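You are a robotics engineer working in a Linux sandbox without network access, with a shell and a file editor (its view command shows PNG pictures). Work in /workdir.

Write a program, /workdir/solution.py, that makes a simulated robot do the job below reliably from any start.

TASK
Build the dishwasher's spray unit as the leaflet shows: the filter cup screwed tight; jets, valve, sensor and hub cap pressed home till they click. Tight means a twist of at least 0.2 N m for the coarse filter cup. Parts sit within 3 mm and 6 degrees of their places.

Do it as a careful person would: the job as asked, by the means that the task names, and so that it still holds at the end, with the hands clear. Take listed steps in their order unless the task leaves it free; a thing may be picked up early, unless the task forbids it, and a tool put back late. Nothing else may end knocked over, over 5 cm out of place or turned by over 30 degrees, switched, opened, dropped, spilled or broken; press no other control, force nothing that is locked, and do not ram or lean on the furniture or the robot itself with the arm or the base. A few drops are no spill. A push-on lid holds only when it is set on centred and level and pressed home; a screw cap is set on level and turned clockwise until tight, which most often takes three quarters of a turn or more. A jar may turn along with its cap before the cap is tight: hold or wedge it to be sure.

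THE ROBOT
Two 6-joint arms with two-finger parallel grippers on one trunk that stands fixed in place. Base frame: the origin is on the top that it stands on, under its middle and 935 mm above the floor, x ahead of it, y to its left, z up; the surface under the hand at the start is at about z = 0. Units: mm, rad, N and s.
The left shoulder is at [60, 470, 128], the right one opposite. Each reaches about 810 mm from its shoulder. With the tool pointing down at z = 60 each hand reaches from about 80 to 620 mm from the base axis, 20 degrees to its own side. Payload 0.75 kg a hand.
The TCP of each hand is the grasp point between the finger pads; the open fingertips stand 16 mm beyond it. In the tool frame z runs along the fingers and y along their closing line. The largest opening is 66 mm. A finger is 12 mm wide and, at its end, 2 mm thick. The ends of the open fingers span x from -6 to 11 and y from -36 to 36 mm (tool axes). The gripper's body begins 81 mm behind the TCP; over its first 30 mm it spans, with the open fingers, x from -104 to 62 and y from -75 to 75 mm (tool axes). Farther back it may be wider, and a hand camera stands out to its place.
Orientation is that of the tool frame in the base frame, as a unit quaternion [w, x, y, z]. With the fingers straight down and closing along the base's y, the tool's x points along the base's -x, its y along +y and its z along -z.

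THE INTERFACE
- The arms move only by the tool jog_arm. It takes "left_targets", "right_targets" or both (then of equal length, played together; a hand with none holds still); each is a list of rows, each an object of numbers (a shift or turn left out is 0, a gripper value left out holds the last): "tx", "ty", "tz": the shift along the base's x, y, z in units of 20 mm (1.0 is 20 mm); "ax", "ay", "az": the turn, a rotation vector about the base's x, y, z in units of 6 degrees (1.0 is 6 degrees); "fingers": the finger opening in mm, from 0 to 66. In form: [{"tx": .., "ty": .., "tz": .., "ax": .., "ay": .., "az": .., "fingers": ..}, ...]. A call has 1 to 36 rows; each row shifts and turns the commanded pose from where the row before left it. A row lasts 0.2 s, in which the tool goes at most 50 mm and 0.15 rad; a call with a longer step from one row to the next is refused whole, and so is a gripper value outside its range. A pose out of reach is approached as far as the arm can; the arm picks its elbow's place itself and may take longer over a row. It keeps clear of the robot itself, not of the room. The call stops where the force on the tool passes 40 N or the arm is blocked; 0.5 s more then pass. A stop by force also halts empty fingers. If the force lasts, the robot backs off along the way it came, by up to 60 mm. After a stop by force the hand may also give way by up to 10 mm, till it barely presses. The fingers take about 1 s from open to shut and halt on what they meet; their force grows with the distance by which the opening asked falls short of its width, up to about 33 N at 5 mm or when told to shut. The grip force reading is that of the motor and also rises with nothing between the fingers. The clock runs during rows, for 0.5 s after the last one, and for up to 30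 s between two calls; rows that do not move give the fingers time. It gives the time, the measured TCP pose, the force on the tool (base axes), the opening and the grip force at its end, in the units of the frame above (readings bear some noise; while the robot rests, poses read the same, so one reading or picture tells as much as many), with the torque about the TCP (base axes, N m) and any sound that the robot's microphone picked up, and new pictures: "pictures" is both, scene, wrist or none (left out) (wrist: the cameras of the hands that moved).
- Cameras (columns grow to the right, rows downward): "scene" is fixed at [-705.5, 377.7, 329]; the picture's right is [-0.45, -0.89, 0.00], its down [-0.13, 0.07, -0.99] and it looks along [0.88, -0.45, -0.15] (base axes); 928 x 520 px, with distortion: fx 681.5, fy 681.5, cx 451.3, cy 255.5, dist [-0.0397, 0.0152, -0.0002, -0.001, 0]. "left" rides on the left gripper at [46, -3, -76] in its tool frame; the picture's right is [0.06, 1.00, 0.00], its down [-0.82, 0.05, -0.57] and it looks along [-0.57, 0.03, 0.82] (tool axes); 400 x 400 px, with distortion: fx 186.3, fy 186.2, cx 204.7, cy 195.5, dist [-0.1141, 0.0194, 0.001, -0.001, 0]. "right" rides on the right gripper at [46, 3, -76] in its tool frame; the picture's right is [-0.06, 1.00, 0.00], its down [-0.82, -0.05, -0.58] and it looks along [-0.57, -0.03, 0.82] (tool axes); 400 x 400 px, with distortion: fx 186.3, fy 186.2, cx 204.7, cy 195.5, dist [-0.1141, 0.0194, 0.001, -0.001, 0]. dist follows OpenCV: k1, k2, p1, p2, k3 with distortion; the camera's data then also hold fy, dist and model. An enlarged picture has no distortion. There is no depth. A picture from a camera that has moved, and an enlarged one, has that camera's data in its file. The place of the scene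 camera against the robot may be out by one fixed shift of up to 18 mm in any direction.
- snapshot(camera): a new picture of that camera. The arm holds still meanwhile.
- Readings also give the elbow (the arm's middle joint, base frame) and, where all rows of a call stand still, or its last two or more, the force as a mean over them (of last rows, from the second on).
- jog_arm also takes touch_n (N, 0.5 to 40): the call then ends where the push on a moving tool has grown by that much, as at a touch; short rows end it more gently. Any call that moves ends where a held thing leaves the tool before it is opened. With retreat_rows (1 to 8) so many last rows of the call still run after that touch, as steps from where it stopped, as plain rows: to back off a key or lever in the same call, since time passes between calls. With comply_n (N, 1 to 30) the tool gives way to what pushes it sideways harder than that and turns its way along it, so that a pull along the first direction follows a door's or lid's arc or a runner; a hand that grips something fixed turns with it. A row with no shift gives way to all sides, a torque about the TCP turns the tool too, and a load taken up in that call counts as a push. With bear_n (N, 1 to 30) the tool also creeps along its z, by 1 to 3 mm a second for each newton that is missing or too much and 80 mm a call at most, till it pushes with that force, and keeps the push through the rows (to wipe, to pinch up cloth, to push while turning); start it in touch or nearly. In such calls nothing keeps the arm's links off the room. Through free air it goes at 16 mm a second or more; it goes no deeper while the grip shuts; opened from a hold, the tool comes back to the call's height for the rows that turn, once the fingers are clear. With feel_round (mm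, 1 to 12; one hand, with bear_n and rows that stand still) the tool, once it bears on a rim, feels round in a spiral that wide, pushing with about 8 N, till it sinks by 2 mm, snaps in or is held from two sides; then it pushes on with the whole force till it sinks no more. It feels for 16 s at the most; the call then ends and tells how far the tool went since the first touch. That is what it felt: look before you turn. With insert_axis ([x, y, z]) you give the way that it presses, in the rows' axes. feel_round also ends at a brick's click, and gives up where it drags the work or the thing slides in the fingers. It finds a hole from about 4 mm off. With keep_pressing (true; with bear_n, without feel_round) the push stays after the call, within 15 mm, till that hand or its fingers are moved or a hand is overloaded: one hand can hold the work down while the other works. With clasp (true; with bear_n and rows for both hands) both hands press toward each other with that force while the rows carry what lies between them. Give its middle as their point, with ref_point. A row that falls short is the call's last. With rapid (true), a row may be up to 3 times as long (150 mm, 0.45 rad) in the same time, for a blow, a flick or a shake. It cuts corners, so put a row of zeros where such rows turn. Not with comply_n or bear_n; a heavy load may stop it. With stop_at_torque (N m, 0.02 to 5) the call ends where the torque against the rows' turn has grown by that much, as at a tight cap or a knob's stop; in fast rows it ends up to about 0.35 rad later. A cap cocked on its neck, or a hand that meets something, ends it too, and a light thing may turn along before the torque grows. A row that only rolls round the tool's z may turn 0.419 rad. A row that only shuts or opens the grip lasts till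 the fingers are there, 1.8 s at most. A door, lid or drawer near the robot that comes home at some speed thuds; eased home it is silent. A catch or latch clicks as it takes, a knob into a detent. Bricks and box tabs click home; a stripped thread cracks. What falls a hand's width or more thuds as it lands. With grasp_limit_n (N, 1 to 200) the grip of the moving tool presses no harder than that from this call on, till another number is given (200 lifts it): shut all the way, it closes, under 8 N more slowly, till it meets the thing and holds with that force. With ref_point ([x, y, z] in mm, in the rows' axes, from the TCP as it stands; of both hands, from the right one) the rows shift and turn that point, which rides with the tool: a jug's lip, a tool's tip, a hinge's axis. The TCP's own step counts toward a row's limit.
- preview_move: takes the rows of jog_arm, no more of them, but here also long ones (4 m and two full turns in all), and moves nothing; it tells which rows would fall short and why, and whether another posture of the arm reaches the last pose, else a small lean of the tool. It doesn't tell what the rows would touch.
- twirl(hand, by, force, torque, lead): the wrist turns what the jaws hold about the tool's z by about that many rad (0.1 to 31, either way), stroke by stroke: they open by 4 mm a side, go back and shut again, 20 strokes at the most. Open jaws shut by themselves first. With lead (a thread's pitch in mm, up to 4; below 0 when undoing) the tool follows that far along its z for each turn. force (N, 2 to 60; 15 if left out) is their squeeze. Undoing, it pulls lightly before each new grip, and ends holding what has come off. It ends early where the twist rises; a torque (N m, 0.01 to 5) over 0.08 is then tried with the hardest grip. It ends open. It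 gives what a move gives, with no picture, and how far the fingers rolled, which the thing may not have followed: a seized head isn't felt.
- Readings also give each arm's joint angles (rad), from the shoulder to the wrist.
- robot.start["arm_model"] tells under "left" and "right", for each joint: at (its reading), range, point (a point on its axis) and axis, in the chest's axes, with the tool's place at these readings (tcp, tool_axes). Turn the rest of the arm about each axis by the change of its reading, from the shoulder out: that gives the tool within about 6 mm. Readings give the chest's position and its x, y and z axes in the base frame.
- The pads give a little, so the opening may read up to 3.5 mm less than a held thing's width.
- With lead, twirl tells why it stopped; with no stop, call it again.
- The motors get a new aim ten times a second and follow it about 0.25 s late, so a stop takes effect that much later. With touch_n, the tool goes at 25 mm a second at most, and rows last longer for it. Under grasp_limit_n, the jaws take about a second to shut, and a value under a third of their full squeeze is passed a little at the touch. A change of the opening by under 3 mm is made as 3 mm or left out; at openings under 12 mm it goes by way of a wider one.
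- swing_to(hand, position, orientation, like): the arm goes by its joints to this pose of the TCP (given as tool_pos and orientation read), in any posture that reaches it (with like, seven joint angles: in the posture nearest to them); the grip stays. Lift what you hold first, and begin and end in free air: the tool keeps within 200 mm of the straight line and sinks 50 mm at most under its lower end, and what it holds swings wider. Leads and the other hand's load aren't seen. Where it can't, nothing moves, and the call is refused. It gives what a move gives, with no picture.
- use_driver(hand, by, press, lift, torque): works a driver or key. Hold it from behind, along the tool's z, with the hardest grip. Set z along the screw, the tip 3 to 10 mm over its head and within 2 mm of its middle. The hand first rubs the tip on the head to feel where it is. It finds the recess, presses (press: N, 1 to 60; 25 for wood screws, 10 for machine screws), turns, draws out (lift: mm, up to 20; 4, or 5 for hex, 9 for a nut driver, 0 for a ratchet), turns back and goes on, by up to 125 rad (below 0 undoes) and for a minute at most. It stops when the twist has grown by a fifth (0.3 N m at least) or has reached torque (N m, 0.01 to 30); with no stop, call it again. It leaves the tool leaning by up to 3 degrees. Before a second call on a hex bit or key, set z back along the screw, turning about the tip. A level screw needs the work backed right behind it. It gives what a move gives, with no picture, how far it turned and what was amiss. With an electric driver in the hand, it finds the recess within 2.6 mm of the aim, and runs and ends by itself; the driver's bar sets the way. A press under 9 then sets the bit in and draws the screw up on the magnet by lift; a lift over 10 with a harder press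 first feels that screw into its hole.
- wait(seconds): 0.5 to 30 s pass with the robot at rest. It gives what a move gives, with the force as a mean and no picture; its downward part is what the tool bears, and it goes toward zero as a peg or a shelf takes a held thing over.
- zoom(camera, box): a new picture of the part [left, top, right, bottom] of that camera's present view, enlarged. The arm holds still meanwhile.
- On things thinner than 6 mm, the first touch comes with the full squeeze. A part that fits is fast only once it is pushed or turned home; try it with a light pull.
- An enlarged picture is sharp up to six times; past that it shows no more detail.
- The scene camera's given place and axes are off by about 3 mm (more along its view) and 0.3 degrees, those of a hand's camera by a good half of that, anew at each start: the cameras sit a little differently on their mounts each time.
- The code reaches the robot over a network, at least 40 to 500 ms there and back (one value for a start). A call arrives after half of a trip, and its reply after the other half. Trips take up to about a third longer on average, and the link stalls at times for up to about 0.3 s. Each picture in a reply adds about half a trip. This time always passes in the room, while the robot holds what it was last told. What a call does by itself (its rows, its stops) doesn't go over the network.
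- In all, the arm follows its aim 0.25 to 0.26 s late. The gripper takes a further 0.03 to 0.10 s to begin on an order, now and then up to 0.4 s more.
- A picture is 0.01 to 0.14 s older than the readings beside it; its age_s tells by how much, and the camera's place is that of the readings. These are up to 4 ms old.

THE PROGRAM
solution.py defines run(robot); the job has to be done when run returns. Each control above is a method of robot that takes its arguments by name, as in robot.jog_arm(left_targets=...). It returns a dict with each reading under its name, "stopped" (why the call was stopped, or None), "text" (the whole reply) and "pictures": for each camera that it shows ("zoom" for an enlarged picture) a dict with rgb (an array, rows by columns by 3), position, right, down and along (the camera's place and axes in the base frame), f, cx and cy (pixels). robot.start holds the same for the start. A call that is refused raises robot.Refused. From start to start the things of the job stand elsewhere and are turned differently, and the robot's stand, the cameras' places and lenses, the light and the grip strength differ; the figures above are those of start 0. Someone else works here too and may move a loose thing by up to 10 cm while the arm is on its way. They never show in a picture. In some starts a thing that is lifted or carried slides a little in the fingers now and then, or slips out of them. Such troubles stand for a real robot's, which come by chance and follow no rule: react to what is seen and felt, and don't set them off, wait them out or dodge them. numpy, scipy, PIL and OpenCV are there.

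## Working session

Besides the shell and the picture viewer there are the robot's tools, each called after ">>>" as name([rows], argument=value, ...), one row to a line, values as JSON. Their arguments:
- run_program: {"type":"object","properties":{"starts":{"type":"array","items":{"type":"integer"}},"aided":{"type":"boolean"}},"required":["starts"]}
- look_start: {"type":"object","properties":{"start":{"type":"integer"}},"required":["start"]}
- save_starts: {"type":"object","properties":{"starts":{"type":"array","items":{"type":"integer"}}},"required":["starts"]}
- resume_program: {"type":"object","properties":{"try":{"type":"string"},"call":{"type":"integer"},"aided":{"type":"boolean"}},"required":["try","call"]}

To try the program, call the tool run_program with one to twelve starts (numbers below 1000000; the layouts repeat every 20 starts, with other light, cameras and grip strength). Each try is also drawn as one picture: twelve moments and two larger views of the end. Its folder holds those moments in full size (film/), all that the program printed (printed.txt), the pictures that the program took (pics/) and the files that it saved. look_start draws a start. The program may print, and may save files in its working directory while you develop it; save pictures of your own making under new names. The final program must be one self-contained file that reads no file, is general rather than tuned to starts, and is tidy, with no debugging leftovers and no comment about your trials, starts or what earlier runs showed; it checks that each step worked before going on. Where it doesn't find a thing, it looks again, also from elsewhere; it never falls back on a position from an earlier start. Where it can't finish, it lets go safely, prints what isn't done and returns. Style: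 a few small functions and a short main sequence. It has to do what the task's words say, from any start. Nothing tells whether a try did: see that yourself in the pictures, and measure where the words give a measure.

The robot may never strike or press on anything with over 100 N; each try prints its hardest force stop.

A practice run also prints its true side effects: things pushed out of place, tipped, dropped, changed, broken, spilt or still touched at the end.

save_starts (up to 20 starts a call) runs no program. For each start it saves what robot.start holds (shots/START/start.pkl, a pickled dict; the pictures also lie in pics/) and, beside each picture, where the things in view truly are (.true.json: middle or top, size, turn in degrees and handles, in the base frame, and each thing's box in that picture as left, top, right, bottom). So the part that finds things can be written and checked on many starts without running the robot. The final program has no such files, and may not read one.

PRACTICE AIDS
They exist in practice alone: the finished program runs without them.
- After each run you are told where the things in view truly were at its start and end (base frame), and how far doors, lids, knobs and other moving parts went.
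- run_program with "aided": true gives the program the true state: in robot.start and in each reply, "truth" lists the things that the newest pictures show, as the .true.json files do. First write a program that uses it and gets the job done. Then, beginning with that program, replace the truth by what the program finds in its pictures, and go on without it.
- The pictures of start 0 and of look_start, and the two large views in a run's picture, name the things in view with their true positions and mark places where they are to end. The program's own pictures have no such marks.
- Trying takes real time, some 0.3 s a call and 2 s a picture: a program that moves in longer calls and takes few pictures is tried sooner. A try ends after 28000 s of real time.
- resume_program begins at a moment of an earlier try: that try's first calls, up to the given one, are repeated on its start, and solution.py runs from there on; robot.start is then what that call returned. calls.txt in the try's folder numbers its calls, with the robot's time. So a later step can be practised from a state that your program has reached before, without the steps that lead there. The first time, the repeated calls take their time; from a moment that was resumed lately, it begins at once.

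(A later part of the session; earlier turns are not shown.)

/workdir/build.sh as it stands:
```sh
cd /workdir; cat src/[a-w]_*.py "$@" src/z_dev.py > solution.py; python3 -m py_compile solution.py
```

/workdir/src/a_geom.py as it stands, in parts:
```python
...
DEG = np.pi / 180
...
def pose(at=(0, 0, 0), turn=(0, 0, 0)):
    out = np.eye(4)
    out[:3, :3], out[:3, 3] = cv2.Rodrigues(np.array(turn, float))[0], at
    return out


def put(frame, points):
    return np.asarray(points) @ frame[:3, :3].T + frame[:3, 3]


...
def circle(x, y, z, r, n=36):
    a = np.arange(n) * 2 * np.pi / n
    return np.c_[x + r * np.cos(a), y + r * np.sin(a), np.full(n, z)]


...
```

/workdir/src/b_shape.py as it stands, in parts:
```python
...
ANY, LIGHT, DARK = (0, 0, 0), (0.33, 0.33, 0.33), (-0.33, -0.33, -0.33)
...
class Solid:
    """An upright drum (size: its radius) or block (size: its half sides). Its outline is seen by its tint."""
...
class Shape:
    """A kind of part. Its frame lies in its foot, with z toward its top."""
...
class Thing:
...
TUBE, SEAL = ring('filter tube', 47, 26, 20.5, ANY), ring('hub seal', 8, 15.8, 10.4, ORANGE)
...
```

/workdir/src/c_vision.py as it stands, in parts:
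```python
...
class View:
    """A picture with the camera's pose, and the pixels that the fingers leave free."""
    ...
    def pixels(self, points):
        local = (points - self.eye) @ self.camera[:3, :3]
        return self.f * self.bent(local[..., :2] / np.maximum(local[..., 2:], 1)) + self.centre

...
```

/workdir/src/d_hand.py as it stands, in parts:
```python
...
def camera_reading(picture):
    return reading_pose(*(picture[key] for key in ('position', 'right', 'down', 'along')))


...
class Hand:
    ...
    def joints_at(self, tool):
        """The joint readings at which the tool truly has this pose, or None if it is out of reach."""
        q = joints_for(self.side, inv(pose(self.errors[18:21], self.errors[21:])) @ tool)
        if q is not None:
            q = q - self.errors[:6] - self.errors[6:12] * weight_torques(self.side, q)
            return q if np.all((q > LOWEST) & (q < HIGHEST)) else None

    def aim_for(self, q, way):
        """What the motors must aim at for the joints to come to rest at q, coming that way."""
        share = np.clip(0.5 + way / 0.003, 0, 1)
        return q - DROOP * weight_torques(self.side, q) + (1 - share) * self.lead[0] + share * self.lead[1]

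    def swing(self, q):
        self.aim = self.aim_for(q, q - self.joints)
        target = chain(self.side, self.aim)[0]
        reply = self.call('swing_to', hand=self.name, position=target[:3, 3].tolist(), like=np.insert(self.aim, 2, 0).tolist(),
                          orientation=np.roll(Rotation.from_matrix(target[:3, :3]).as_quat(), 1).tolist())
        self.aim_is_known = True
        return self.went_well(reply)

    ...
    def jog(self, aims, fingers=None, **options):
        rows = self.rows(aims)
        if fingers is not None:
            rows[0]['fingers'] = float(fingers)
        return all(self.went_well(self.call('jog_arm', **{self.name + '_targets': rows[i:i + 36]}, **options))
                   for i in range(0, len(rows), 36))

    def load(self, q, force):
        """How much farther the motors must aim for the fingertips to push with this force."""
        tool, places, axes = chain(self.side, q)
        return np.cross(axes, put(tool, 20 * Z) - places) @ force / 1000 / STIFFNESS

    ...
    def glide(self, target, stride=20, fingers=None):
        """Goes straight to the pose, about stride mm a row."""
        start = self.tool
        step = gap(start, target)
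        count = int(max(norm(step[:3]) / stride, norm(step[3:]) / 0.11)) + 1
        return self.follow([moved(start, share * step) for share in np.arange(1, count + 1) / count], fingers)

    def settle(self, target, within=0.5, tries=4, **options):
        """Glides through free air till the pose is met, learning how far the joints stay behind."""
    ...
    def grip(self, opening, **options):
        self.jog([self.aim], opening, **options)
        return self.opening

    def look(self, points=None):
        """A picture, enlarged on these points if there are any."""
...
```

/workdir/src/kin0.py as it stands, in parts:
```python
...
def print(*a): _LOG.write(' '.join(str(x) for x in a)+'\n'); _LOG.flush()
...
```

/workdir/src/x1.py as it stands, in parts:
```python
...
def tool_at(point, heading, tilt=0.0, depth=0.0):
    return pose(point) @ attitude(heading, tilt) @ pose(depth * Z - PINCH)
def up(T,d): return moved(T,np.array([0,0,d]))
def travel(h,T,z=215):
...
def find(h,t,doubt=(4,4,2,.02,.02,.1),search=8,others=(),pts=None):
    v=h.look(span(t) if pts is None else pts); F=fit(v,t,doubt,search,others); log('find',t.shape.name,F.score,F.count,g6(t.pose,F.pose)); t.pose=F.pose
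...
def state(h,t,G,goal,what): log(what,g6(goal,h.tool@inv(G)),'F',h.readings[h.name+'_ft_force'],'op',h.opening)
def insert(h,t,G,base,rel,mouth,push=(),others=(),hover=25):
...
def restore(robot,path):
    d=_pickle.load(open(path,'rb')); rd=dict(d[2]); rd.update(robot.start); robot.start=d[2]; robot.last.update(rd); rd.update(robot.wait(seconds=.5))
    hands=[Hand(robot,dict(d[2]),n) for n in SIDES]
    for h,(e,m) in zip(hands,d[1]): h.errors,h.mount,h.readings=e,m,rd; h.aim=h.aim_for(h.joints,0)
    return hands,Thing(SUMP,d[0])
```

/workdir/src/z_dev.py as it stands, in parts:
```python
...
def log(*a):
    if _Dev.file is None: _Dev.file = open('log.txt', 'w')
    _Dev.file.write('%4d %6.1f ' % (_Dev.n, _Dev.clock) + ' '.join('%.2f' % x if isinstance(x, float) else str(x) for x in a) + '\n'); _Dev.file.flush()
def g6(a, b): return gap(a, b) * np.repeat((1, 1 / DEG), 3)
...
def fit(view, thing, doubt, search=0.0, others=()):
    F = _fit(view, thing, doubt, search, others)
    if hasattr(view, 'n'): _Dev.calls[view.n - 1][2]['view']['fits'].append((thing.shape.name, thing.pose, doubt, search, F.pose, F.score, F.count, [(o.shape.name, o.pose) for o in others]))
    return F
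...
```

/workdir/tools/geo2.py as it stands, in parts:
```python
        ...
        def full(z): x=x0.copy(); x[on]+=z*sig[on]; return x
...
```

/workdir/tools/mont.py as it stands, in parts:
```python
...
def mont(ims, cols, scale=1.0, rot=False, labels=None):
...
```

```bash
cd /workdir && cat src/x1.py && cat src/x2.py && cat src/z_dev.py
```

```text
PINCH=np.array([2.,0,16])
def attitude(heading, tilt=0.0):
    return pose(turn=heading * Z) @ pose(turn=(np.pi - tilt) * Y)
def tool_at(point, heading, tilt=0.0, depth=0.0):
    return pose(point) @ attitude(heading, tilt) @ pose(depth * Z - PINCH)
def up(T,d): return moved(T,np.array([0,0,d]))
def travel(h,T,z=215):
    if h.tool[2,3]<z-15:
        for zz in (z,z-30,z-60):
            U=up(h.tool,zz-h.tool[2,3])
            if h.joints_at(U) is not None: h.glide(U,35); break
    for zz in range(int(z),0,-10):
        q=h.joints_at(up(T,max(0,zz-T[2,3])))
        if q is not None: break
    h.swing(q)
    if T[2,3]<zz: h.settle(T,3,1,stride=35)
def park(h): travel(h,tool_at((290,-400*h.side,230),0))
def survey(hands,S):
    sight=[]
    for h,o in (hands,hands[::-1]):
        park(o); C=put(S,(25,0,60)); az=bearing(C-shoulder(h.side))
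        for dy,tilt in ((0,0),(60,-25),(120,-45),(150,-25),(10,-25),(-60,-5),(-100,-30),(-150,-45)):
            for back in range(0,260,20):
                T=attitude(az+dy*DEG,tilt*DEG); T=pose(C-back*unit((C-shoulder(h.side))*(1,1,0)))@T@pose(-np.array([46,0,-76])-245*unit(np.array([-.3,0,.95])))
                q=h.joints_at(T)
                if q is not None and q[2]>.6: break
            else: continue
            h.swing(q); v=h.look(); F=fit(v,Thing(SUMP,S),(10,10,10,.05,.05,.05),25); F=fit(v,Thing(SUMP,F.pose),(20,20,20,.1,.1,.1))
            log(h.name,dy,tilt,back,T[:3,3],F.score,F.count,g6(S,F.pose))
            if F.score>.7: sight.append((v,F))
    S=calibrate(hands,sight,S)
    for h in hands: log(h.errors[:6]/DEG,h.errors[12:15])
    return S
def span(t): return put(t.pose,np.vstack([s.corners() for s in t.shape.solids]))
def find(h,t,doubt=(4,4,2,.02,.02,.1),search=8,others=(),pts=None):
    v=h.look(span(t) if pts is None else pts); F=fit(v,t,doubt,search,others); log('find',t.shape.name,F.score,F.count,g6(t.pose,F.pose)); t.pose=F.pose
def inhand(h,t,G,others=()):
    t.pose=h.tool@inv(G); v=h.look(span(t)); t.pose=v.tool@inv(G); F=fit(v,t,(1.5,1.5,1.5,.05,.05,.05),2,others); G2=inv(F.pose)@v.tool
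    log('inhand',t.shape.name,F.score,F.count,g6(inv(G),inv(G2)),'op',h.opening); return G2
def pick(h,t,G,width,back=35):
    T=t.pose@G; travel(h,T@pose(-back*Z)); h.grip(min(66,width+16)); find(h,t)
    T=t.pose@G; h.settle(T@pose(-12*Z),1,2); h.settle(T,.7,3,stride=6); log('at grasp',g6(T,h.tool))
    log('grip',h.grip(0),h.readings[h.name+'_gripper_force'],g6(T,h.tool))
    G=inv(t.pose)@h.tool; h.glide(up(h.tool,50),12); return inhand(h,t,G)
def state(h,t,G,goal,what): log(what,g6(goal,h.tool@inv(G)),'F',h.readings[h.name+'_ft_force'],'op',h.opening)
def insert(h,t,G,base,rel,mouth,push=(),others=(),hover=25):
    travel(h,up(base.pose@rel@G,mouth+hover),max(215,(base.pose@rel@G)[2,3]+mouth+hover)); G=inhand(h,t,G); t.pose=h.tool@inv(G); b=Thing(base.shape,base.pose)
    v=h.look(); F=fit(v,b,(3,3,3,.005,.005,.05),4,[t,*others]); log('base',F.score,F.count,g6(b.pose,F.pose)); b.pose=F.pose
    goal=b.pose@rel; find(h,b,(1,1,1,.002,.002,.002),0,[t,*others],put(goal,circle(0,0,mouth,30)))
    goal=b.pose@rel
    for k in range(3):
        h.settle(up(goal@G,mouth+4),.8,3); state(h,t,G,goal,'above')
        h.glide(up(goal@G,max(-1,mouth-(3 if push else 7))),2); state(h,t,G,goal,'in'); h.look(put(goal,circle(0,0,mouth,30)))
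        if g6(goal,h.tool@inv(G))[2]<mouth-(.8 if push else 3): break
    if not push:
        h.glide(up(goal@G,-2),6); state(h,t,G,goal,'down')
    h.heard=''
    for p in push:
        h.push(-p*Z); state(h,t,G,goal,'push %d'%p)
        if 'snap' in h.heard: break
    if push: h.push(0*Z)
    h.look(); state(h,t,G,goal,'end'); t.pose=goal; return G
def poke(h,t,heading,push):
    top=put(t.pose,t.shape.height*Z); T=tool_at(top,heading); travel(h,up(T,25),top[2]+70); h.grip(0); h.settle(up(T,10),.8,3); h.glide(up(T,2),3); h.heard=''
    for p in push:
        h.push(-p*Z); log('poke',p,g6(T,h.tool),h.readings[h.name+'_ft_force'])
        if 'snap' in h.heard: break
    h.look(); h.glide(up(T,40)); h.grip(40); find(h,Thing(t.shape,t.pose),(2,2,3,.05,.05,.05),3)
def leave(h,t,by=10):
    h.grip(min(66,h.opening+by)); h.glide(h.tool@pose(-40*Z)); find(h,Thing(t.shape,t.pose),(2,2,3,.05,.05,.05),3)
def lying(c,yaw,tilt,hh): return pose(c,yaw*DEG*Z)@pose(turn=tilt*DEG*Y)@pose((0,0,-hh/2))
def yawed(p,a): return pose(p,a*DEG*Z)
def restore(robot,path):
    d=_pickle.load(open(path,'rb')); rd=dict(d[2]); rd.update(robot.start); robot.start=d[2]; robot.last.update(rd); rd.update(robot.wait(seconds=.5))
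    hands=[Hand(robot,dict(d[2]),n) for n in SIDES]
    for h,(e,m) in zip(hands,d[1]): h.errors,h.mount,h.readings=e,m,rd; h.aim=h.aim_for(h.joints,0)
    return hands,Thing(SUMP,d[0])
def both(*jobs):
    rows={}
    for h,T,f in jobs:
        q=h.joints_at(T); rows[h.name+'_targets']=h.rows(np.linspace(h.aim,h.aim_for(q,0)+h.load(q,-f*Z),4)[1:])
    h.call('jog_arm',**rows); return h.readings['text']
def run(robot):
    (L,R),S=restore(robot,'/workdir/runs/007_start0/state.pkl'); h=L
    A0=S.pose@yawed((0,0,100.5),0); A=Thing(ARM,A0); D=(1,1,1,.03,.03,.05)
    def arm(h,w,pts=None,o=()):
        v=h.look(pts); F=fit(v,A,D,8,o); F=fit(v,Thing(ARM,F.pose),D,0,o); A.pose=F.pose; log('arm',w,F.score,g6(np.eye(4),inv(A0)@A.pose))
    arm(R,'first'); B=tool_at(put(A0,(155,0,13)),np.pi/2); R.settle(up(B,50),2,1); R.grip(0); arm(R,'B over')
    for c,yaw,x in (((331,164),7,-50),((365,199),-37,-120),((366,53),-7,-155)):
        t=Thing(WASH_JET,lying((c[0]-3,c[1],7),yaw+180,90,19))
        G=pick(L,t,inv(t.pose)@tool_at(put(t.pose,13*Z),yaw*DEG,45*DEG,4),14); a=bearing(G[:,2])/DEG
        rel=yawed((x,0,13),90-50-a); travel(h,up(A0@rel@G,30)); G=inhand(h,t,G); t.pose=h.tool@inv(G); arm(h,'hover',None,[t])
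        R.settle(up(B,10),1,3); R.glide(B,3); log('B',g6(B,R.tool)); arm(h,'held',None,[t]); arm(h,'zoom',put(A.pose@rel,circle(0,0,5,45)),[t]); goal=A.pose@rel
        h.settle(up(goal@G,9),.8,3); state(h,t,G,goal,'above'); h.glide(up(goal@G,3),2); state(h,t,G,goal,'in'); h.look(put(goal,circle(0,0,5,20)))
        T=h.tool
        for p in (3,6,9,12,15,18,21,24):
            txt=both((L,T,p),(R,B,p*abs(x)/155)); state(h,t,G,goal,'push %d'%p); log('      B',g6(B,R.tool),R.readings['right_ft_force'])
            if 'snap' in txt: break
        h.look(put(goal,circle(0,0,5,20))); both((L,L.tool,0),(R,R.tool,0)); t.pose=goal; leave(L,t); R.glide(up(B,30)); arm(h,'after')


# ================================================================ DEV ONLY
import os as _os, pickle as _pickle, time as _time, traceback as _tb
np.set_printoptions(precision=1, suppress=True, linewidth=200)
class _Dev:
    file = None; n = 0; clock = 0; calls = []
def log(*a):
    if _Dev.file is None: _Dev.file = open('log.txt', 'w')
    _Dev.file.write('%4d %6.1f ' % (_Dev.n, _Dev.clock) + ' '.join('%.2f' % x if isinstance(x, float) else str(x) for x in a) + '\n'); _Dev.file.flush()
def g6(a, b): return gap(a, b) * np.repeat((1, 1 / DEG), 3)
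class _Spy:
    def __init__(s, robot): s.robot, s.start, s.Refused, s.last = robot, robot.start, robot.Refused, dict(robot.start)
    def __getattr__(s, name):
        def f(**kw):
            try: r = getattr(s.robot, name)(**kw)
            except s.Refused as e:
                log('REFUSED', name, e); raise
            _Dev.n += 1; s.last.update(r); _Dev.clock = s.last['clock']
            odd = [l for l in r['text'].split('\n') if not l.startswith(('left', 'right', 'clock', 'chest', 'taken')) and 'times; it has' not in l]
            if odd or r['stopped']: log('   *', name, r['stopped'] or '', ' | '.join(odd)[:400])
            _Dev.calls.append((name, kw, {k: v for k, v in r.items() if k not in ('pictures', 'text')}))
            return r
        return f
_look = Hand.look
def _look2(self, *a, **k):
    v = _look(self, *a, **k); v.n = _Dev.n; p, q, op = v.source
    _Dev.calls[-1][2]['view'] = dict(pic={k: x for k, x in p.items() if k != 'rgb'}, camera=v.camera, tool=v.tool, q=q, op=op, hand=self.name, fits=[])
    cv2.imwrite('v%04d.png' % v.n, p['rgb'][..., ::-1]); return v
Hand.look = _look2
_glide = Hand.glide
def _glide2(self, target, *a, **k):
    b = self.joints; lead = self.lead.copy(); r = _glide(self, target, *a, **k)
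    _Dev.calls[-1][2]['glide'] = dict(hand=self.name, before=b, want=self.joints_at(target), got=self.joints, lead=lead, miss=g6(target, self.tool), caller=_tb.extract_stack()[-2].name); return r
Hand.glide = _glide2
_fit = fit
def fit(view, thing, doubt, search=0.0, others=()):
    F = _fit(view, thing, doubt, search, others)
    if hasattr(view, 'n'): _Dev.calls[view.n - 1][2]['view']['fits'].append((thing.shape.name, thing.pose, doubt, search, F.pose, F.score, F.count, [(o.shape.name, o.pose) for o in others]))
    return F
_run = run
def run(robot):
    t = _time.time()
    try: _run(_Spy(robot))
    except Exception:
        log(_tb.format_exc()); raise
    finally:
        log('END real %.0f cpu %.0f' % (_time.time() - t, _time.process_time())); _pickle.dump(_Dev.calls, open('calls.pkl', 'wb'))
```

```bash
cd /workdir && cat tools/show.py tools/lay.py lg; ls runs; ls shots/0 shots/0/pics; cat shots/0/pics/*scene*.true.json | head -80
```

```text
"""show.py RUN n n ... : montage of logged views with their fits -> tmp/a.png"""
import sys,glob,pickle
sys.path.insert(0,'/workdir/tools'); from mont import mont
for f in sorted(glob.glob('/workdir/src/[a-w]_*.py')): exec(compile(open(f).read(),f,'exec'))
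np.set_printoptions(precision=2,suppress=True,linewidth=200)
SH={s.name:s for s in list(globals().values()) if isinstance(s,Shape)}
def rundir(r): return sorted(glob.glob('/workdir/runs/%s'%r) or glob.glob('/workdir/runs/*_start%s'%r))[-1]
_C={}
def calls(d):
    if d not in _C: _C[d]=pickle.load(open(d+'/calls.pkl','rb'))
    return _C[d]
def getview(d,n):
    w=calls(d)[n-1][2]['view']; p=dict(w['pic']); p['rgb']=cv2.imread(d+'/v%04d.png'%n)[...,::-1]
    v=View(p,w['camera'],[put(w['tool'],b) for b in finger_blinds(w['op'])]); v.tool=w['tool']; v.w=w; v.raw=p['rgb']; v.source=(p,w['q'],w['op']); return v
def draw(view,things,k=1,others=()):
    im=cv2.resize(np.ascontiguousarray(view.raw[...,::-1]),None,fx=k,fy=k,interpolation=cv2.INTER_CUBIC)
    for t in things:
        P,N,_=edges(view,t,others)
        for u in (view.pixels(put(t.pose,P))+.5)*k-.5: cv2.circle(im,tuple((u*16).round().astype(int).tolist()),8,(255,0,255),-1,cv2.LINE_AA,4)
    return im
if __name__=='__main__':
    ims=[];lab=[];k=1
    for a in sys.argv[1:]:
        if a.startswith('k='): k=float(a[2:]); continue
        if a.endswith(':'): d=rundir(a[:-1]); continue
        lo,hi=(a.split('-')*2)[:2]
        for n in range(int(lo),min(int(hi),len(calls(d)))+1):
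            if 'view' not in calls(d)[n-1][2]: continue
            v=getview(d,n); best={}
            for f in v.w['fits']:
                key=(f[0],tuple((f[4][:3,3]/40).round()))
                if key not in best or f[5]>=best[key][5]-.02: best[key]=f
            ims.append(draw(v,[Thing(SH[f[0]],f[4]) for f in best.values() if f[5]>.3 or len(best)<4],k)); lab.append('%s:%d '%(d.split('start')[-1],n)+' '.join('%.2f'%f[5] for f in list(best.values())[:5]))
    cv2.imwrite('/workdir/tmp/a.png',mont(ims,min(len(ims),int(4.01/k)),labels=lab))
import json,collections
D=collections.defaultdict(list)
for s in range(20):
    seen=set()
    for c in ('scene','left','right'):
        for t in json.load(open(f'shots/{s}/pics/000_{c}.true.json'))['things']:
            k=(t['name'],tuple(t.get('centre',t.get('top'))))
            if k in seen: continue
            seen.add(k); D[t['name']].append((s,t))
for n,l in D.items():
    print('==',n,len(l),set(tuple(t['size']) for s,t in l), set(k for s,t in l for k in t))
    print('; '.join('%d:%d,%d,%d y%d t%d'%(s,*t['centre'],t['yaw'],t['tilt']) for s,t in l))
#!/bin/bash
d=$(ls -d /workdir/runs/*$1* | tail -1); echo $d; cut -c1-${2:-200} $d/log.txt | tr -s ' '
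002_start0
003_start0
003_start11
003_start4
003_start7
004_start0
005_start0
005_start3
005_start5
006_start0
007_start0
008_start0
009_start0
010_start0
011_start0
012_start0
013_start0
014_start0
015_start0
016_start0
shots/0:
pics
start.pkl

shots/0/pics:
000_left.json
000_left.png
000_left.true.json
000_right.json
000_right.png
000_right.true.json
000_scene.json
000_scene.png
000_scene.true.json
{"time_s": 0.0, "things": [{"name": "dishwasher sump", "centre": [299.0, -115.0, 67.0], "size": [220.0, 157.0, 135.0], "yaw": -90.0, "tilt": 0, "foot_top_z": [0.0, 135.0], "box": [362, 267, 521, 365]}, {"name": "fine filter tube", "centre": [248.0, -315.0, 23.0], "size": [52.0, 52.0, 47.0], "yaw": -54.0, "tilt": 0, "foot_top_z": [0.0, 47.0], "box": [541, 309, 571, 342]}, {"name": "flat strainer", "centre": [395.0, -461.0, 10.0], "size": [158.0, 118.0, 21.0], "yaw": -94.0, "tilt": 0, "foot_top_z": [0.0, 21.0], "box": [525, 301, 622, 321]}, {"name": "hub seal", "centre": [365.0, 116.0, 4.0], "size": [32.0, 30.0, 8.0], "yaw": 113.0, "tilt": 0, "foot_top_z": [0.0, 8.0], "box": [287, 347, 307, 357]}, {"name": "bearing ring", "centre": [234.0, -484.0, 5.0], "size": [36.0, 34.0, 10.0], "yaw": -91.0, "tilt": 0, "foot_top_z": [0.0, 10.0], "box": [625, 321, 646, 331]}, {"name": "bare spray arm", "centre": [502.0, -278.0, 9.0], "size": [340.0, 44.0, 18.0], "yaw": -89.0, "tilt": 0, "foot_top_z": [0.0, 18.0], "box": [392, 294, 540, 314]}, {"name": "thrust ring", "centre": [425.0, -157.0, 4.0], "size": [30.0, 29.0, 8.0], "yaw": -156.0, "tilt": 0, "foot_top_z": [0.0, 8.0]}, {"name": "drain check valve", "centre": [221.0, 86.0, 12.0], "size": [20.0, 20.0, 24.0], "yaw": -88.0, "tilt": 0, "foot_top_z": [0.0, 24.0], "box": [334, 360, 349, 379]}, {"name": "water sensor", "centre": [265.0, 218.0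, 10.0], "size": [20.0, 20.0, 28.0], "yaw": 98.0, "tilt": 90, "foot_top_z": [0.0, 20.0], "box": [232, 366, 256, 384]}, {"name": "coarse filter cup", "centre": [248.0, -417.0, 26.0], "size": [58.0, 58.0, 70.0], "yaw": -49.0, "tilt": 78, "foot_top_z": [-13.0, 64.0], "box": [587, 302, 620, 334]}, {"name": "wash jet", "centre": [304.0, 330.0, 7.0], "size": [14.0, 14.0, 19.0], "yaw": 71.0, "tilt": 90, "foot_top_z": [0.0, 14.0], "box": [150, 376, 167, 386]}, {"name": "wash jet", "centre": [366.0, 53.0, 7.0], "size": [14.0, 14.0, 19.0], "yaw": -7.0, "tilt": 90, "foot_top_z": [0.0, 14.0], "box": [329, 340, 339, 351]}, {"name": "drive jet", "centre": [293.0, 36.0, 7.0], "size": [14.0, 14.0, 19.0], "yaw": -87.0, "tilt": 90, "foot_top_z": [0.0, 14.0], "box": [351, 350, 365, 361]}, {"name": "wash jet", "centre": [365.0, 199.0, 7.0], "size": [14.0, 14.0, 19.0], "yaw": -37.0, "tilt": 90, "foot_top_z": [0.0, 14.0], "box": [238, 352, 252, 363]}, {"name": "wash jet", "centre": [262.0, 76.0, 7.0], "size": [14.0, 14.0, 19.0], "yaw": -105.0, "tilt": 90, "foot_top_z": [0.0, 14.0]}, {"name": "wash jet", "centre": [331.0, 164.0, 7.0], "size": [14.0, 14.0, 19.0], "yaw": 7.0, "tilt": 90, "foot_top_z": [0.0, 14.0], "box": [266, 355, 278, 365]}]}
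```

View /workdir/start0/pics/000_scene.png

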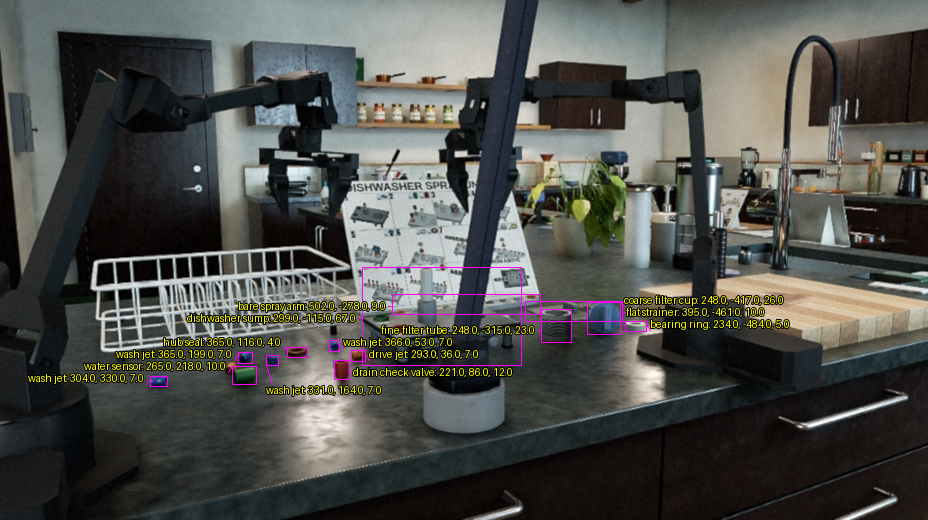

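```bash
cd /workdir && cat tools/mont.py; python3 tools/mont.py tmp/a.png 4 1 0 shots/{0,3,8,13}/pics/000_left.png shots/{0,3,8,13}/pics/000_right.png; python3 tools/lay.py | cut -c1-2600
```

```text
import sys, cv2, numpy as np
def mont(ims, cols, scale=1.0, rot=False, labels=None):
    out=[]
    for i,im in enumerate(ims):
        name=None
        if isinstance(im,str):
            name=im.split('/')[-1][:-4]; im=cv2.imread(im)
        if rot: im=cv2.rotate(im,cv2.ROTATE_180)
        if scale!=1: im=cv2.resize(im,None,fx=scale,fy=scale,interpolation=cv2.INTER_CUBIC if scale>1 else cv2.INTER_AREA)
        im=im.copy()
        if labels: name=labels[i]
        if name:
            cv2.putText(im,name,(3,12),0,0.4,(0,0,0),3); cv2.putText(im,name,(3,12),0,0.4,(0,255,255),1)
        out.append(im)
    h=max(i.shape[0] for i in out); w=max(i.shape[1] for i in out)
    rows=(len(out)+cols-1)//cols
    M=np.zeros((rows*h,cols*w,3),np.uint8)
    for k,im in enumerate(out):
        r,c=divmod(k,cols); M[r*h:r*h+im.shape[0],c*w:c*w+im.shape[1]]=im
    return M
if __name__=='__main__':
    o,cols,scale,rot=sys.argv[1:5]
    cv2.imwrite(o,mont(sys.argv[5:],int(cols),float(scale),rot=='1'))
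== dishwasher sump 20 {(220.0, 157.0, 135.0)} {'centre', 'box', 'yaw', 'foot_top_z', 'size', 'name', 'tilt'}
0:299,-115,67 y-90 t0; 1:252,-54,67 y-178 t0; 2:253,-112,67 y-135 t0; 3:294,-103,67 y127 t0; 4:274,-113,67 y-89 t0; 5:289,-125,67 y-17 t0; 6:247,-92,67 y43 t0; 7:291,-112,67 y-89 t0; 8:248,-79,67 y-104 t0; 9:261,-129,67 y-170 t0; 10:247,-134,67 y3 t0; 11:286,-87,67 y-89 t0; 12:257,-123,67 y-100 t0; 13:298,-117,67 y-97 t0; 14:235,-102,67 y93 t0; 15:223,-119,67 y-167 t0; 16:250,-99,67 y-101 t0; 17:269,-121,67 y-75 t0; 18:254,-106,67 y94 t0; 19:300,-115,67 y-90 t0
== fine filter tube 20 {(52.0, 52.0, 47.0)} {'centre', 'box', 'yaw', 'foot_top_z', 'size', 'name', 'tilt'}
0:248,-315,23 y-54 t0; 1:410,-244,23 y-7 t0; 2:257,-306,23 y-59 t0; 3:236,-299,23 y176 t0; 4:416,-303,23 y115 t0; 5:277,-278,23 y-89 t0; 6:334,-267,23 y-87 t0; 7:320,-272,23 y104 t0; 8:326,-269,23 y126 t0; 9:381,-303,23 y126 t0; 10:332,-273,23 y-89 t0; 11:243,-330,23 y-77 t0; 12:256,-412,23 y79 t0; 13:233,-289,23 y150 t0; 14:269,-285,23 y13 t0; 15:269,-275,23 y31 t0; 16:398,-200,23 y-72 t0; 17:299,-302,23 y-68 t0; 18:429,-207,23 y-168 t0; 19:257,-278,23 y152 t0
== flat strainer 20 {(158.0, 118.0, 21.0)} {'centre', 'box', 'yaw', 'foot_top_z', 'size', 'name', 'tilt'}
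0:395,-461,10 y-94 t0; 1:393,-444,10 y-89 t0; 2:394,-422,10 y-91 t0; 3:389,-432,10 y-87 t0; 4:407,-478,10 y-80 t0; 5:389,-432,10 y-87 t0; 6:384,-433,10 y-92 t0; 7:423,-473,10 y-94 t0; 8:373,-462,10 y-73 t0; 9:391,-450,10 y-85 t0; 10:376,-434,10 y-96 t0; 11:409,-468,10 y-93 t0; 12:399,-453,10 y-90 t0; 13:407,-442,10 y-82 t0; 14:389,-432,10 y-87 t0; 15:372,-435,10 y-99 t0; 16:376,-472,10 y-87 t0; 17:397,-462,10 y178 t0; 18:394,-451,10 y-81 t0; 19:393,-428,10 y-85 t0
== hub seal 20 {(32.0, 30.0, 8.0)} {'centre', 'box', 'yaw', 'foot_top_z', 'size', 'name', 'tilt'}
0:365,116,4 y113 t0; 1:402,-65,4 y-161 t0; 2:366,104,4 y-3 t0; 3:252,237,4 y28 t0; 4:336,255,4 y172 t0; 5:376,69,4 y-6 t0; 6:309,124,4 y90 t0; 7:357,60,4 y-21 t0; 8:402,326,4 y49 t0; 9:246,265,4 y-94 t0; 10:244,228,4 y147 t0; 11:369,95,4 y-164 t0; 12:291,64,4 y-6 t0; 13:325,39,4 y45 t0; 14:397,242,4 y39 t0; 15:303,71,4 y9 t0; 16:382,191,4 y-66 t0; 17:392,43,4 y-176 t0; 18:248,184,4 y30 t0; 19:396,284,4 y57 t0
== bearing ring 20 {(36.0, 34.0, 10.0)} {'centre', 'box', 'yaw', 'foot_top_z', 'size', 'name', 'tilt'}
0:234,-484,5 y-91 t0; 1:238,-473,5 y-75 t0; 2:243,-488,5 y-92 t0; 3:230,-397,5 y-81 t0; 4:235,-463,5 y-86 t0; 5:233,-474,5 y-93 t0; 6:241,-468,5 y-67 t0; 7:235,-466,5 y-100 t0; 8:233,-489,5 y-141 t0; 9:239,-456,5 y-92 t0; 10:257,-452,5 y-99 t0; 11:284,-246,5 y-176 t0; 12:238,-319,5 y82 t0; 13:233,-480,5 y-90 t0; 14:233,-480,5 y-90 t0; 15:259,-480,5 y-82 t0; 16:270,-293,5 y105 t0; 17:249,-469,5 y-88 t0; 18:449,-327,5 y101 t0; 19:293,-452,5 y-84 t0
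== bare spray arm 20 {(340.0, 44.0, 18.0)} {'centre', 'box', 'yaw', 'foot_top_z', 'size', 'name', 'tilt'}
0:502,-278,9 y-89 t0; 1:503,-229,9 y-88 t0; 2:499,-223,9 y-89 t0; 3:493,-230,9 y-91 t0; 4:523,-257,9 y-91 t0; 5:495,-239,9 y-92 t0; 6:492,-198,9 y-91 t0; 7:495,-205,9 y-91 t0; 8:493,-230,9 y-91 t0; 9:508,-216,9 y-85 t0; 10:505,-312,9 y-90 t0; 11:537,-245,9 y-91 t0; 12:509,-251,9 y-91 t0; 13:517,-229,9 y-91 t0; 14:498,-208,9 y-87 t0; 15:495,-228,9 y-90 t0; 16:503,-278,9 y-89 t0; 17:495,-204,9 y-85 t0; 18:527,-232,9 y-85 t0; 19:511,-212,9 y-94 t0
== thrust ring 19 {(30.0, 29.0, 8.0)} {'centre', 'box', 'yaw', 'foot_top_z', 'size', 'name', 'tilt'}
0:425,-157,4 y-156 t0; 1:245,-202,4 y-140 t0; 3:311,-285,4 y-99 t0; 4:346,-311,4 y73 t0; 5:411,-287,4 y108 t0; 6:429,-219,4 y166 t0; 7:412,-265,4 y-80 t0; 8:413,-248,4 y-33 t0; 9:434,-175,4 y-50 t0; 10:444,-134,4 y55 t0; 11:431,-199,4 y-105 t0; 12:327,-284,4 y16 t0; 13:344,-277,4 y-100 t0; 14:284,-476,4 y158 t0; 15:412,-250,4 y33 t0; 16:427,-75,4 y-98 t0; 17:335,44,4 y4 t0; 18:288,-269,4 y-133 t0; 19:419,-176,4 y-102 t0
== drain check valve 20 {(20.0, 20.0, 24.0)} {'centre', 'box', 'yaw', 'foot_top_z', 'size', 'name', 'tilt'}
0:221,86,12 y-88 t0; 1:220,76,12 y-95 t0; 2:228,69,12 y-97 t0; 3:230,63,12 y-95 t0; 4:226,105,12 y-76 t0; 5:229,42,12 y-88 t0; 6:223,87,12 y-89 t0; 7:229,87,12 y-96 t0; 8:222,78,12 y-98 t0; 9:226,42,12 y-72 t0; 10:228,75,12 y-90 t0; 11:221,74,12 y-70 t0; 12:227,58,12 y-88 t0; 13:224,72,12 y-87 t0; 14:229,108,12 y-63 t0; 15:222,81,12 y-99 t0; 16:220,96,12 y-97 t0; 17:229,120,12 y-74 t0; 18:225,118,12 y-84 t0; 19:225,67,12 y-112 t0
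== water sensor 20 {(20.0, 20.0, 28.0)} {'centre', 'box', 'yaw', 'foot_top_z', 'size', 'name', 'tilt'}
0:265,218,10 y98 t90; 1:317,128,10 y142 t90; 2:431,-135,10 y-44 t90; 3:303,141,10 y40 t90; 4:351,73,10 y177 t90; 5:283,35,10 y134 t90; 6:330,198,10 y-123 t90; 7:293,100,10 y-64 t90; 8:283,224,10 y104 t90; 9:308,33,10 y-63 t90; 10:334,103,10 y48 t90; 11:352,220,10 y59 t90; 12:387,321,10 y169 t90; 13:276,208,10 y-156 t90; 14:386,-248,10 y165 t90; 15:369,170,10 y-118 t90; 16:348,67,10 y12 t90; 17:282,61,10 y-134 t90; 18:368,170,10 y63 t90; 19:253,234,10 y115 t90
== coarse filter cup 20 {(58.0, 58.0, 70.0)} {'centre', 'box', 'yaw', 'foot_top_z', 'size', 'name', 'tilt'}
0:248,-417,26 y-49 t78; 1:259,-327,26 y80 t78; 2:287,-403,35 y-90 t0; 3:417,-307,26 y-81 t78; 4:265,-348,26 y51 t78; 5:287,-383,26 y15 t78; 6:245,-375,26 y112 t78; 7:226,-375,26 y163 t78; 8:266,-275,26 y-13 t78; 9:258,-392,35 y-90 t0; 10:241,-336,26 y-127 t78; 11:213,-428,26 y-157 t78; 12:392,-316,26 y-158 t78; 13:292,-414,35 y-89 t0; 14:255,-369,35 y-112 t0; 15:237,-380,26 y158 t78; 16:239,-370,26 y88 t78; 17:243,-394,35 y-67 t0; 18:237,-423,35 y-88 t0; 19:231,-344,26 y117 t78
== wash jet 101 {(14.0, 14.0, 19.0)} {'centre', 'box', 'yaw', 'foot_top_z', 'size', 'name', 'tilt'}
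0:304,330,7 y71 t90; 0:366,53,7 y-7 t90; 0:365,199,7 y-37 t90; 0:262,76,7 y-105 t90; 0:331,164,7 y7 t90; 1:66,32,7 y-75 t90; 1:387,64,7 y77 t90; 1:182,125,7 y135 t90; 1:380,207,7 y-58 t90; 1:372,148,7 y143 t90; 2:256,174,7 y-62 t90; 2:352,323,7 y-7 t90; 2:122,295,7 y-153 t90; 2:274,360,7 y5 t90; 2:275,103,7 y48 t90; 2:312,238,7 y-93 t90; 3:454,-33,7 y-9 t90; 3:351,157,7 y60 t90; 3:275,314,7 y7 t90; 3:399,61,7 y-83 t90; 3:307,183,7 y0 t90; 4:462,-41,7 y11 t90; 4:306,66,7 y115 t90; 4:275,105,7 y-6 t90; 4:343,163,7 y65 t90; 4:457,-158,7 y140 t90; 5:413,13,7 y112 t90; 5:354,142,7 y-108 t90; 5:287,186,7 y77 t90; 5:346,228,7 y124 t90; 5:347,188,7 y119 t90; 6:307,306,7 y34 t90; 6:407,15,7 y28 t90; 6:385,104,7 y6 t90; 6:265,83,7 y23 t90; 6:406,-59,7 y-6 t90; 7:98,-76,7 y136 t90; 7:314,249,7 y-175 t90; 7:299,57,7 y162 t90; 7:322,207,7 y-61 t90; 7:324,154,7 y90 t90; 8:297,299,7 y137 t90; 8:362,146,7 y26 t90; 8:379,9,7 y151 t90; 8:392,243,7 y-144 t90; 8:408,-147,7 y-33 t90; 9:412,-115,7 y-153 t90; 9:334,157,7 y23 t90; 9:290,333,7 y113 t90; 9:363,48,7 y51 t90; 9:232,115,7 y68 t90; 10:166,17,7 y42 t90; 10:288,-23,7 y10 t90; 10:46,130,7 y134 t90; 10:247,33,7 y80 t90; 10:321,19,7 y-59 t90; 11:104,-76,7 y-172 t90; 11:262,153,7 y74 t90; 11:110,86,7 y-134 t90; 11:398,197,7 y-132 t90; 11:267,349,7 y-53 t90; 12:362,67,7 y24 t90; 12:400,259,7 y-55 t90; 12:168,189,7 y149 t90; 12:242,222,7 y22 t90; 12:249,334,7 y140 t90; 13:369,160,7 y-110 t90; 13:318,230,7 y-116 t90; 13:136,198,7 y-122 t90; 13:278,56,7 y91 t90; 13:330,92,7 y58 t90; 14:320,50,7 y-141 t90; 14:353,89,7 y176 t90; 14:173,40,7 y136 t90; 14:364,149,7 y-89 t90; 14:376,-30,7 y-32 t90; 15:335,27,7 y38 t90; 15:325,191,7 y-2 t90; 15:388,-14,7 y-147 t90; 15:368,104,7 y170 t90; 15:231,288,7 y115 t90; 16:300,94,7 y-175 t90; 16:343,373,7 y121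 t90; 16:226,205,7 y89 t90; 16:356,317,7 y60 t90; 16:317,170,7 y-53 t90; 17:266,127,7 y0 t90; 17:260,330,7 y119 t90; 17:166,46,7 y101 t90; 17:245,173,7 y60 t90; 17:396,144,7 y60 t90; 18:414,319,7 y-62 t90; 18:405,-15,7 y-178 t90; 18:391,56,7 y-37 t90; 18:379,251,7 y-56 t90; 18:318,47,7 y104 t90; 19:164,-106,7 y-163 t90; 19:342,187,7 y113 t90; 19:363,344,7 y-154 t90; 19:335,134,7 y-108 t90; 19:412,193,7 y-42 t90
== drive jet 20 {(14.0, 14.0, 19.0)} {'centre', 'box', 'yaw', 'foot_top_z', 'size', 'name', 'tilt'}
0:293,36,7 y-87 t90; 1:296,57,7 y160 t90; 2:356,154,7 y81 t90; 3:254,115,7 y-118 t90; 4:303,174,7 y19 t90; 5:334,325,7 y-169 t90; 6:263,164,7 y160 t90; 7:379,144,7 y-127 t90; 8:266,132,7 y163 t90; 9:375,0,7 y-176 t90; 10:349,184,7 y-124 t90; 11:268,58,7 y71 t90; 12:410,-155,7 y65 t90; 13:304,132,7 y108 t90; 14:328,233,7 y-51 t90; 15:392,-75,7 y81 t90; 16:305,220,7 y-86 t90; 17:372,94,7 y151 t90; 18:306,158,7 y-1 t90; 19:359,34,7 y2 t90
```

View /workdir/tmp/a.png

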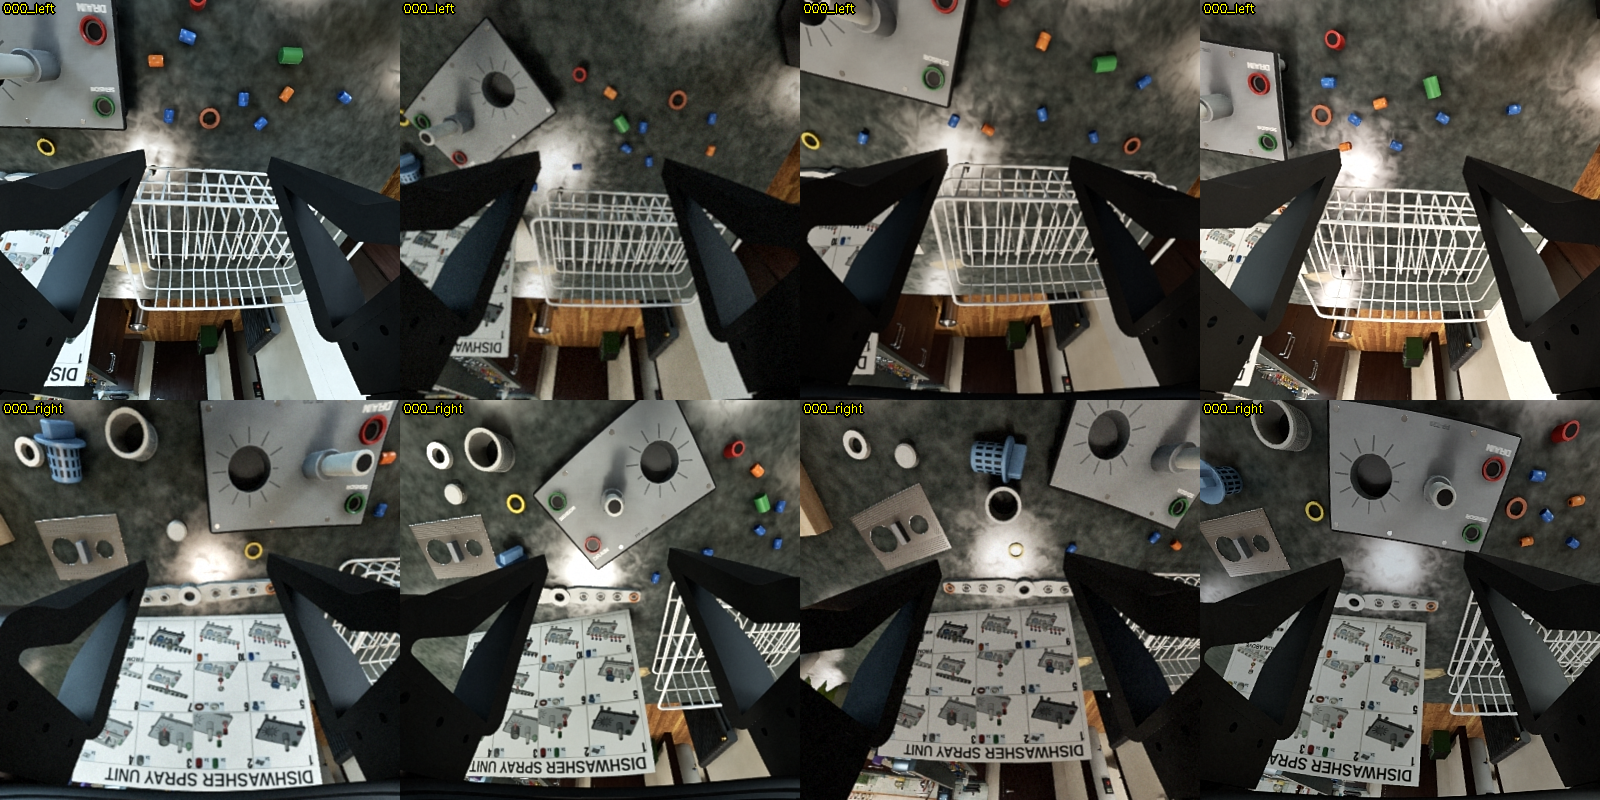

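```bash
cd /workdir && cat > src/x2.py <<'EOF'
def run(robot):
    (L,R),S=restore(robot,'/workdir/runs/007_start0/state.pkl'); h=R
    h.glide(up(h.tool,40)); h.swing(h.joints)
    CUP2=Shape('filter cup', [Solid(0, 47, 19.5, ANY, bevel=1.5), Solid(47, 51, 29, ANY, bevel=0.7), Solid(51, 70, 22)])
    t=Thing(CUP2,S.pose@pose((82,0,16.4))); o=[Thing(TUBE,S.pose@pose((82,0,11.5)))]
    for a in range(0,360,30): 
        q=h.joints_at(tool_at(put(t.pose,49*Z),a*DEG,0,5)); log(a,None if q is None else q[5])
    a0=min(range(0,360,10),key=lambda a: abs((h.joints_at(tool_at(put(t.pose,49*Z),a*DEG,0,5)) if h.joints_at(tool_at(put(t.pose,49*Z),a*DEG,0,5)) is not None else np.full(6,9))[5]+2.2))*DEG
    travel(h,tool_at(put(t.pose,90*Z),a0),150); h.grip(66)
    for stroke in range(4):
        find(h,t,(3,3,2,.01,.01,0),6,o); c=put(t.pose,49*Z)
        T=tool_at(c,a0,0,5); h.settle(up(T,14),1,2); h.settle(T,.7,3,stride=6); log('grip',h.grip(0,grasp_limit_n=20),h.readings['right_gripper_force'],g6(T,h.tool),h.readings['right_moment'])
        T=h.tool; a=0; done=False
        for k in range(8):
            path=[pose(c-(a+b)*4/6.28*Z,-(a+b)*Z)@pose(-c)@T for b in np.arange(1,9)*.06]; a+=.48
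            aims=[h.aim_for(h.joints_at(p),0) for p in path]
            ok=h.jog(aims,stop_at_torque=0.3); q=h.joints
            log('turn',a,'lag %.4f'%(aims[-1][5]-q[5]),g6(path[-1],h.tool),h.readings['right_ft_force'],h.readings['right_moment'],h.opening)
            if not ok: done=True; break
        h.look(); h.grip(66); h.glide(up(h.tool,40))
        if not h.aim_is_known: h.swing(h.joints)
        h.settle(tool_at(put(t.pose,90*Z),a0-a/2),9,1); h.settle(tool_at(put(t.pose,90*Z),a0),2,1)
        v=h.look(); F=fit(v,S,(3,3,3,.005,.005,.05),4,[t,*o]); log('sump',F.score,g6(S.pose,F.pose))
        if done and stroke: break
EOF
bash build.sh src/x1.py src/x2.py
cat > tools/mast.py <<'EOF'
import sys; sys.path.insert(0,'tools')
from show import *
ims=[]
for s in (0,5,6,9):
    p=pickle.load(open(f'shots/{s}/start.pkl','rb'))['pictures']['scene']; v=View(p,camera_reading(p)); im=np.ascontiguousarray(p['rgb'][...,::-1]); print(s,v.eye)
    P=np.vstack([circle(0,0,z,45) for z in (0,60)]+[circle(0,0,z,25) for z in (200,300,400)]+[circle(60,y,z,r,60) for y in (470,-470) for z,r in((20,108),(80,80),(165,65))])
    for u in v.pixels(P): cv2.circle(im,tuple(u.astype(int).tolist()),1,(255,0,255),-1)
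    ims.append(im)
cv2.imwrite('tmp/a.png',mont(ims,2,.8))
print([tuple(np.round(pickle.load(open(f'shots/{s}/start.pkl','rb'))['pictures']['scene']['position']).astype(int).tolist()) for s in range(20)])
EOF
python3 tools/mast.py
```

```text
0 [-705.5  377.7  329. ]
5 [-574.5  476.1  319.4]
6 [-503.8  469.5  541.9]
9 [-591.1  382.9  639. ]
[(-706, 378, 329), (-679, 737, 783), (-662, -2334, 872), (-572, 43, 1053), (-564, 538, 1035), (-574, 476, 319), (-504, 470, 542), (-890, -20, 1351), (-480, 304, 850), (-591, 383, 639), (-575, 423, 529), (-874, 289, 454), (-748, 323, 509), (-482, 488, 649), (-461, 130, 1253), (-726, -1869, 1254), (-365, 579, 568), (-380, 538, 606), (-304, 510, 638), (-495, 484, 492)]
```

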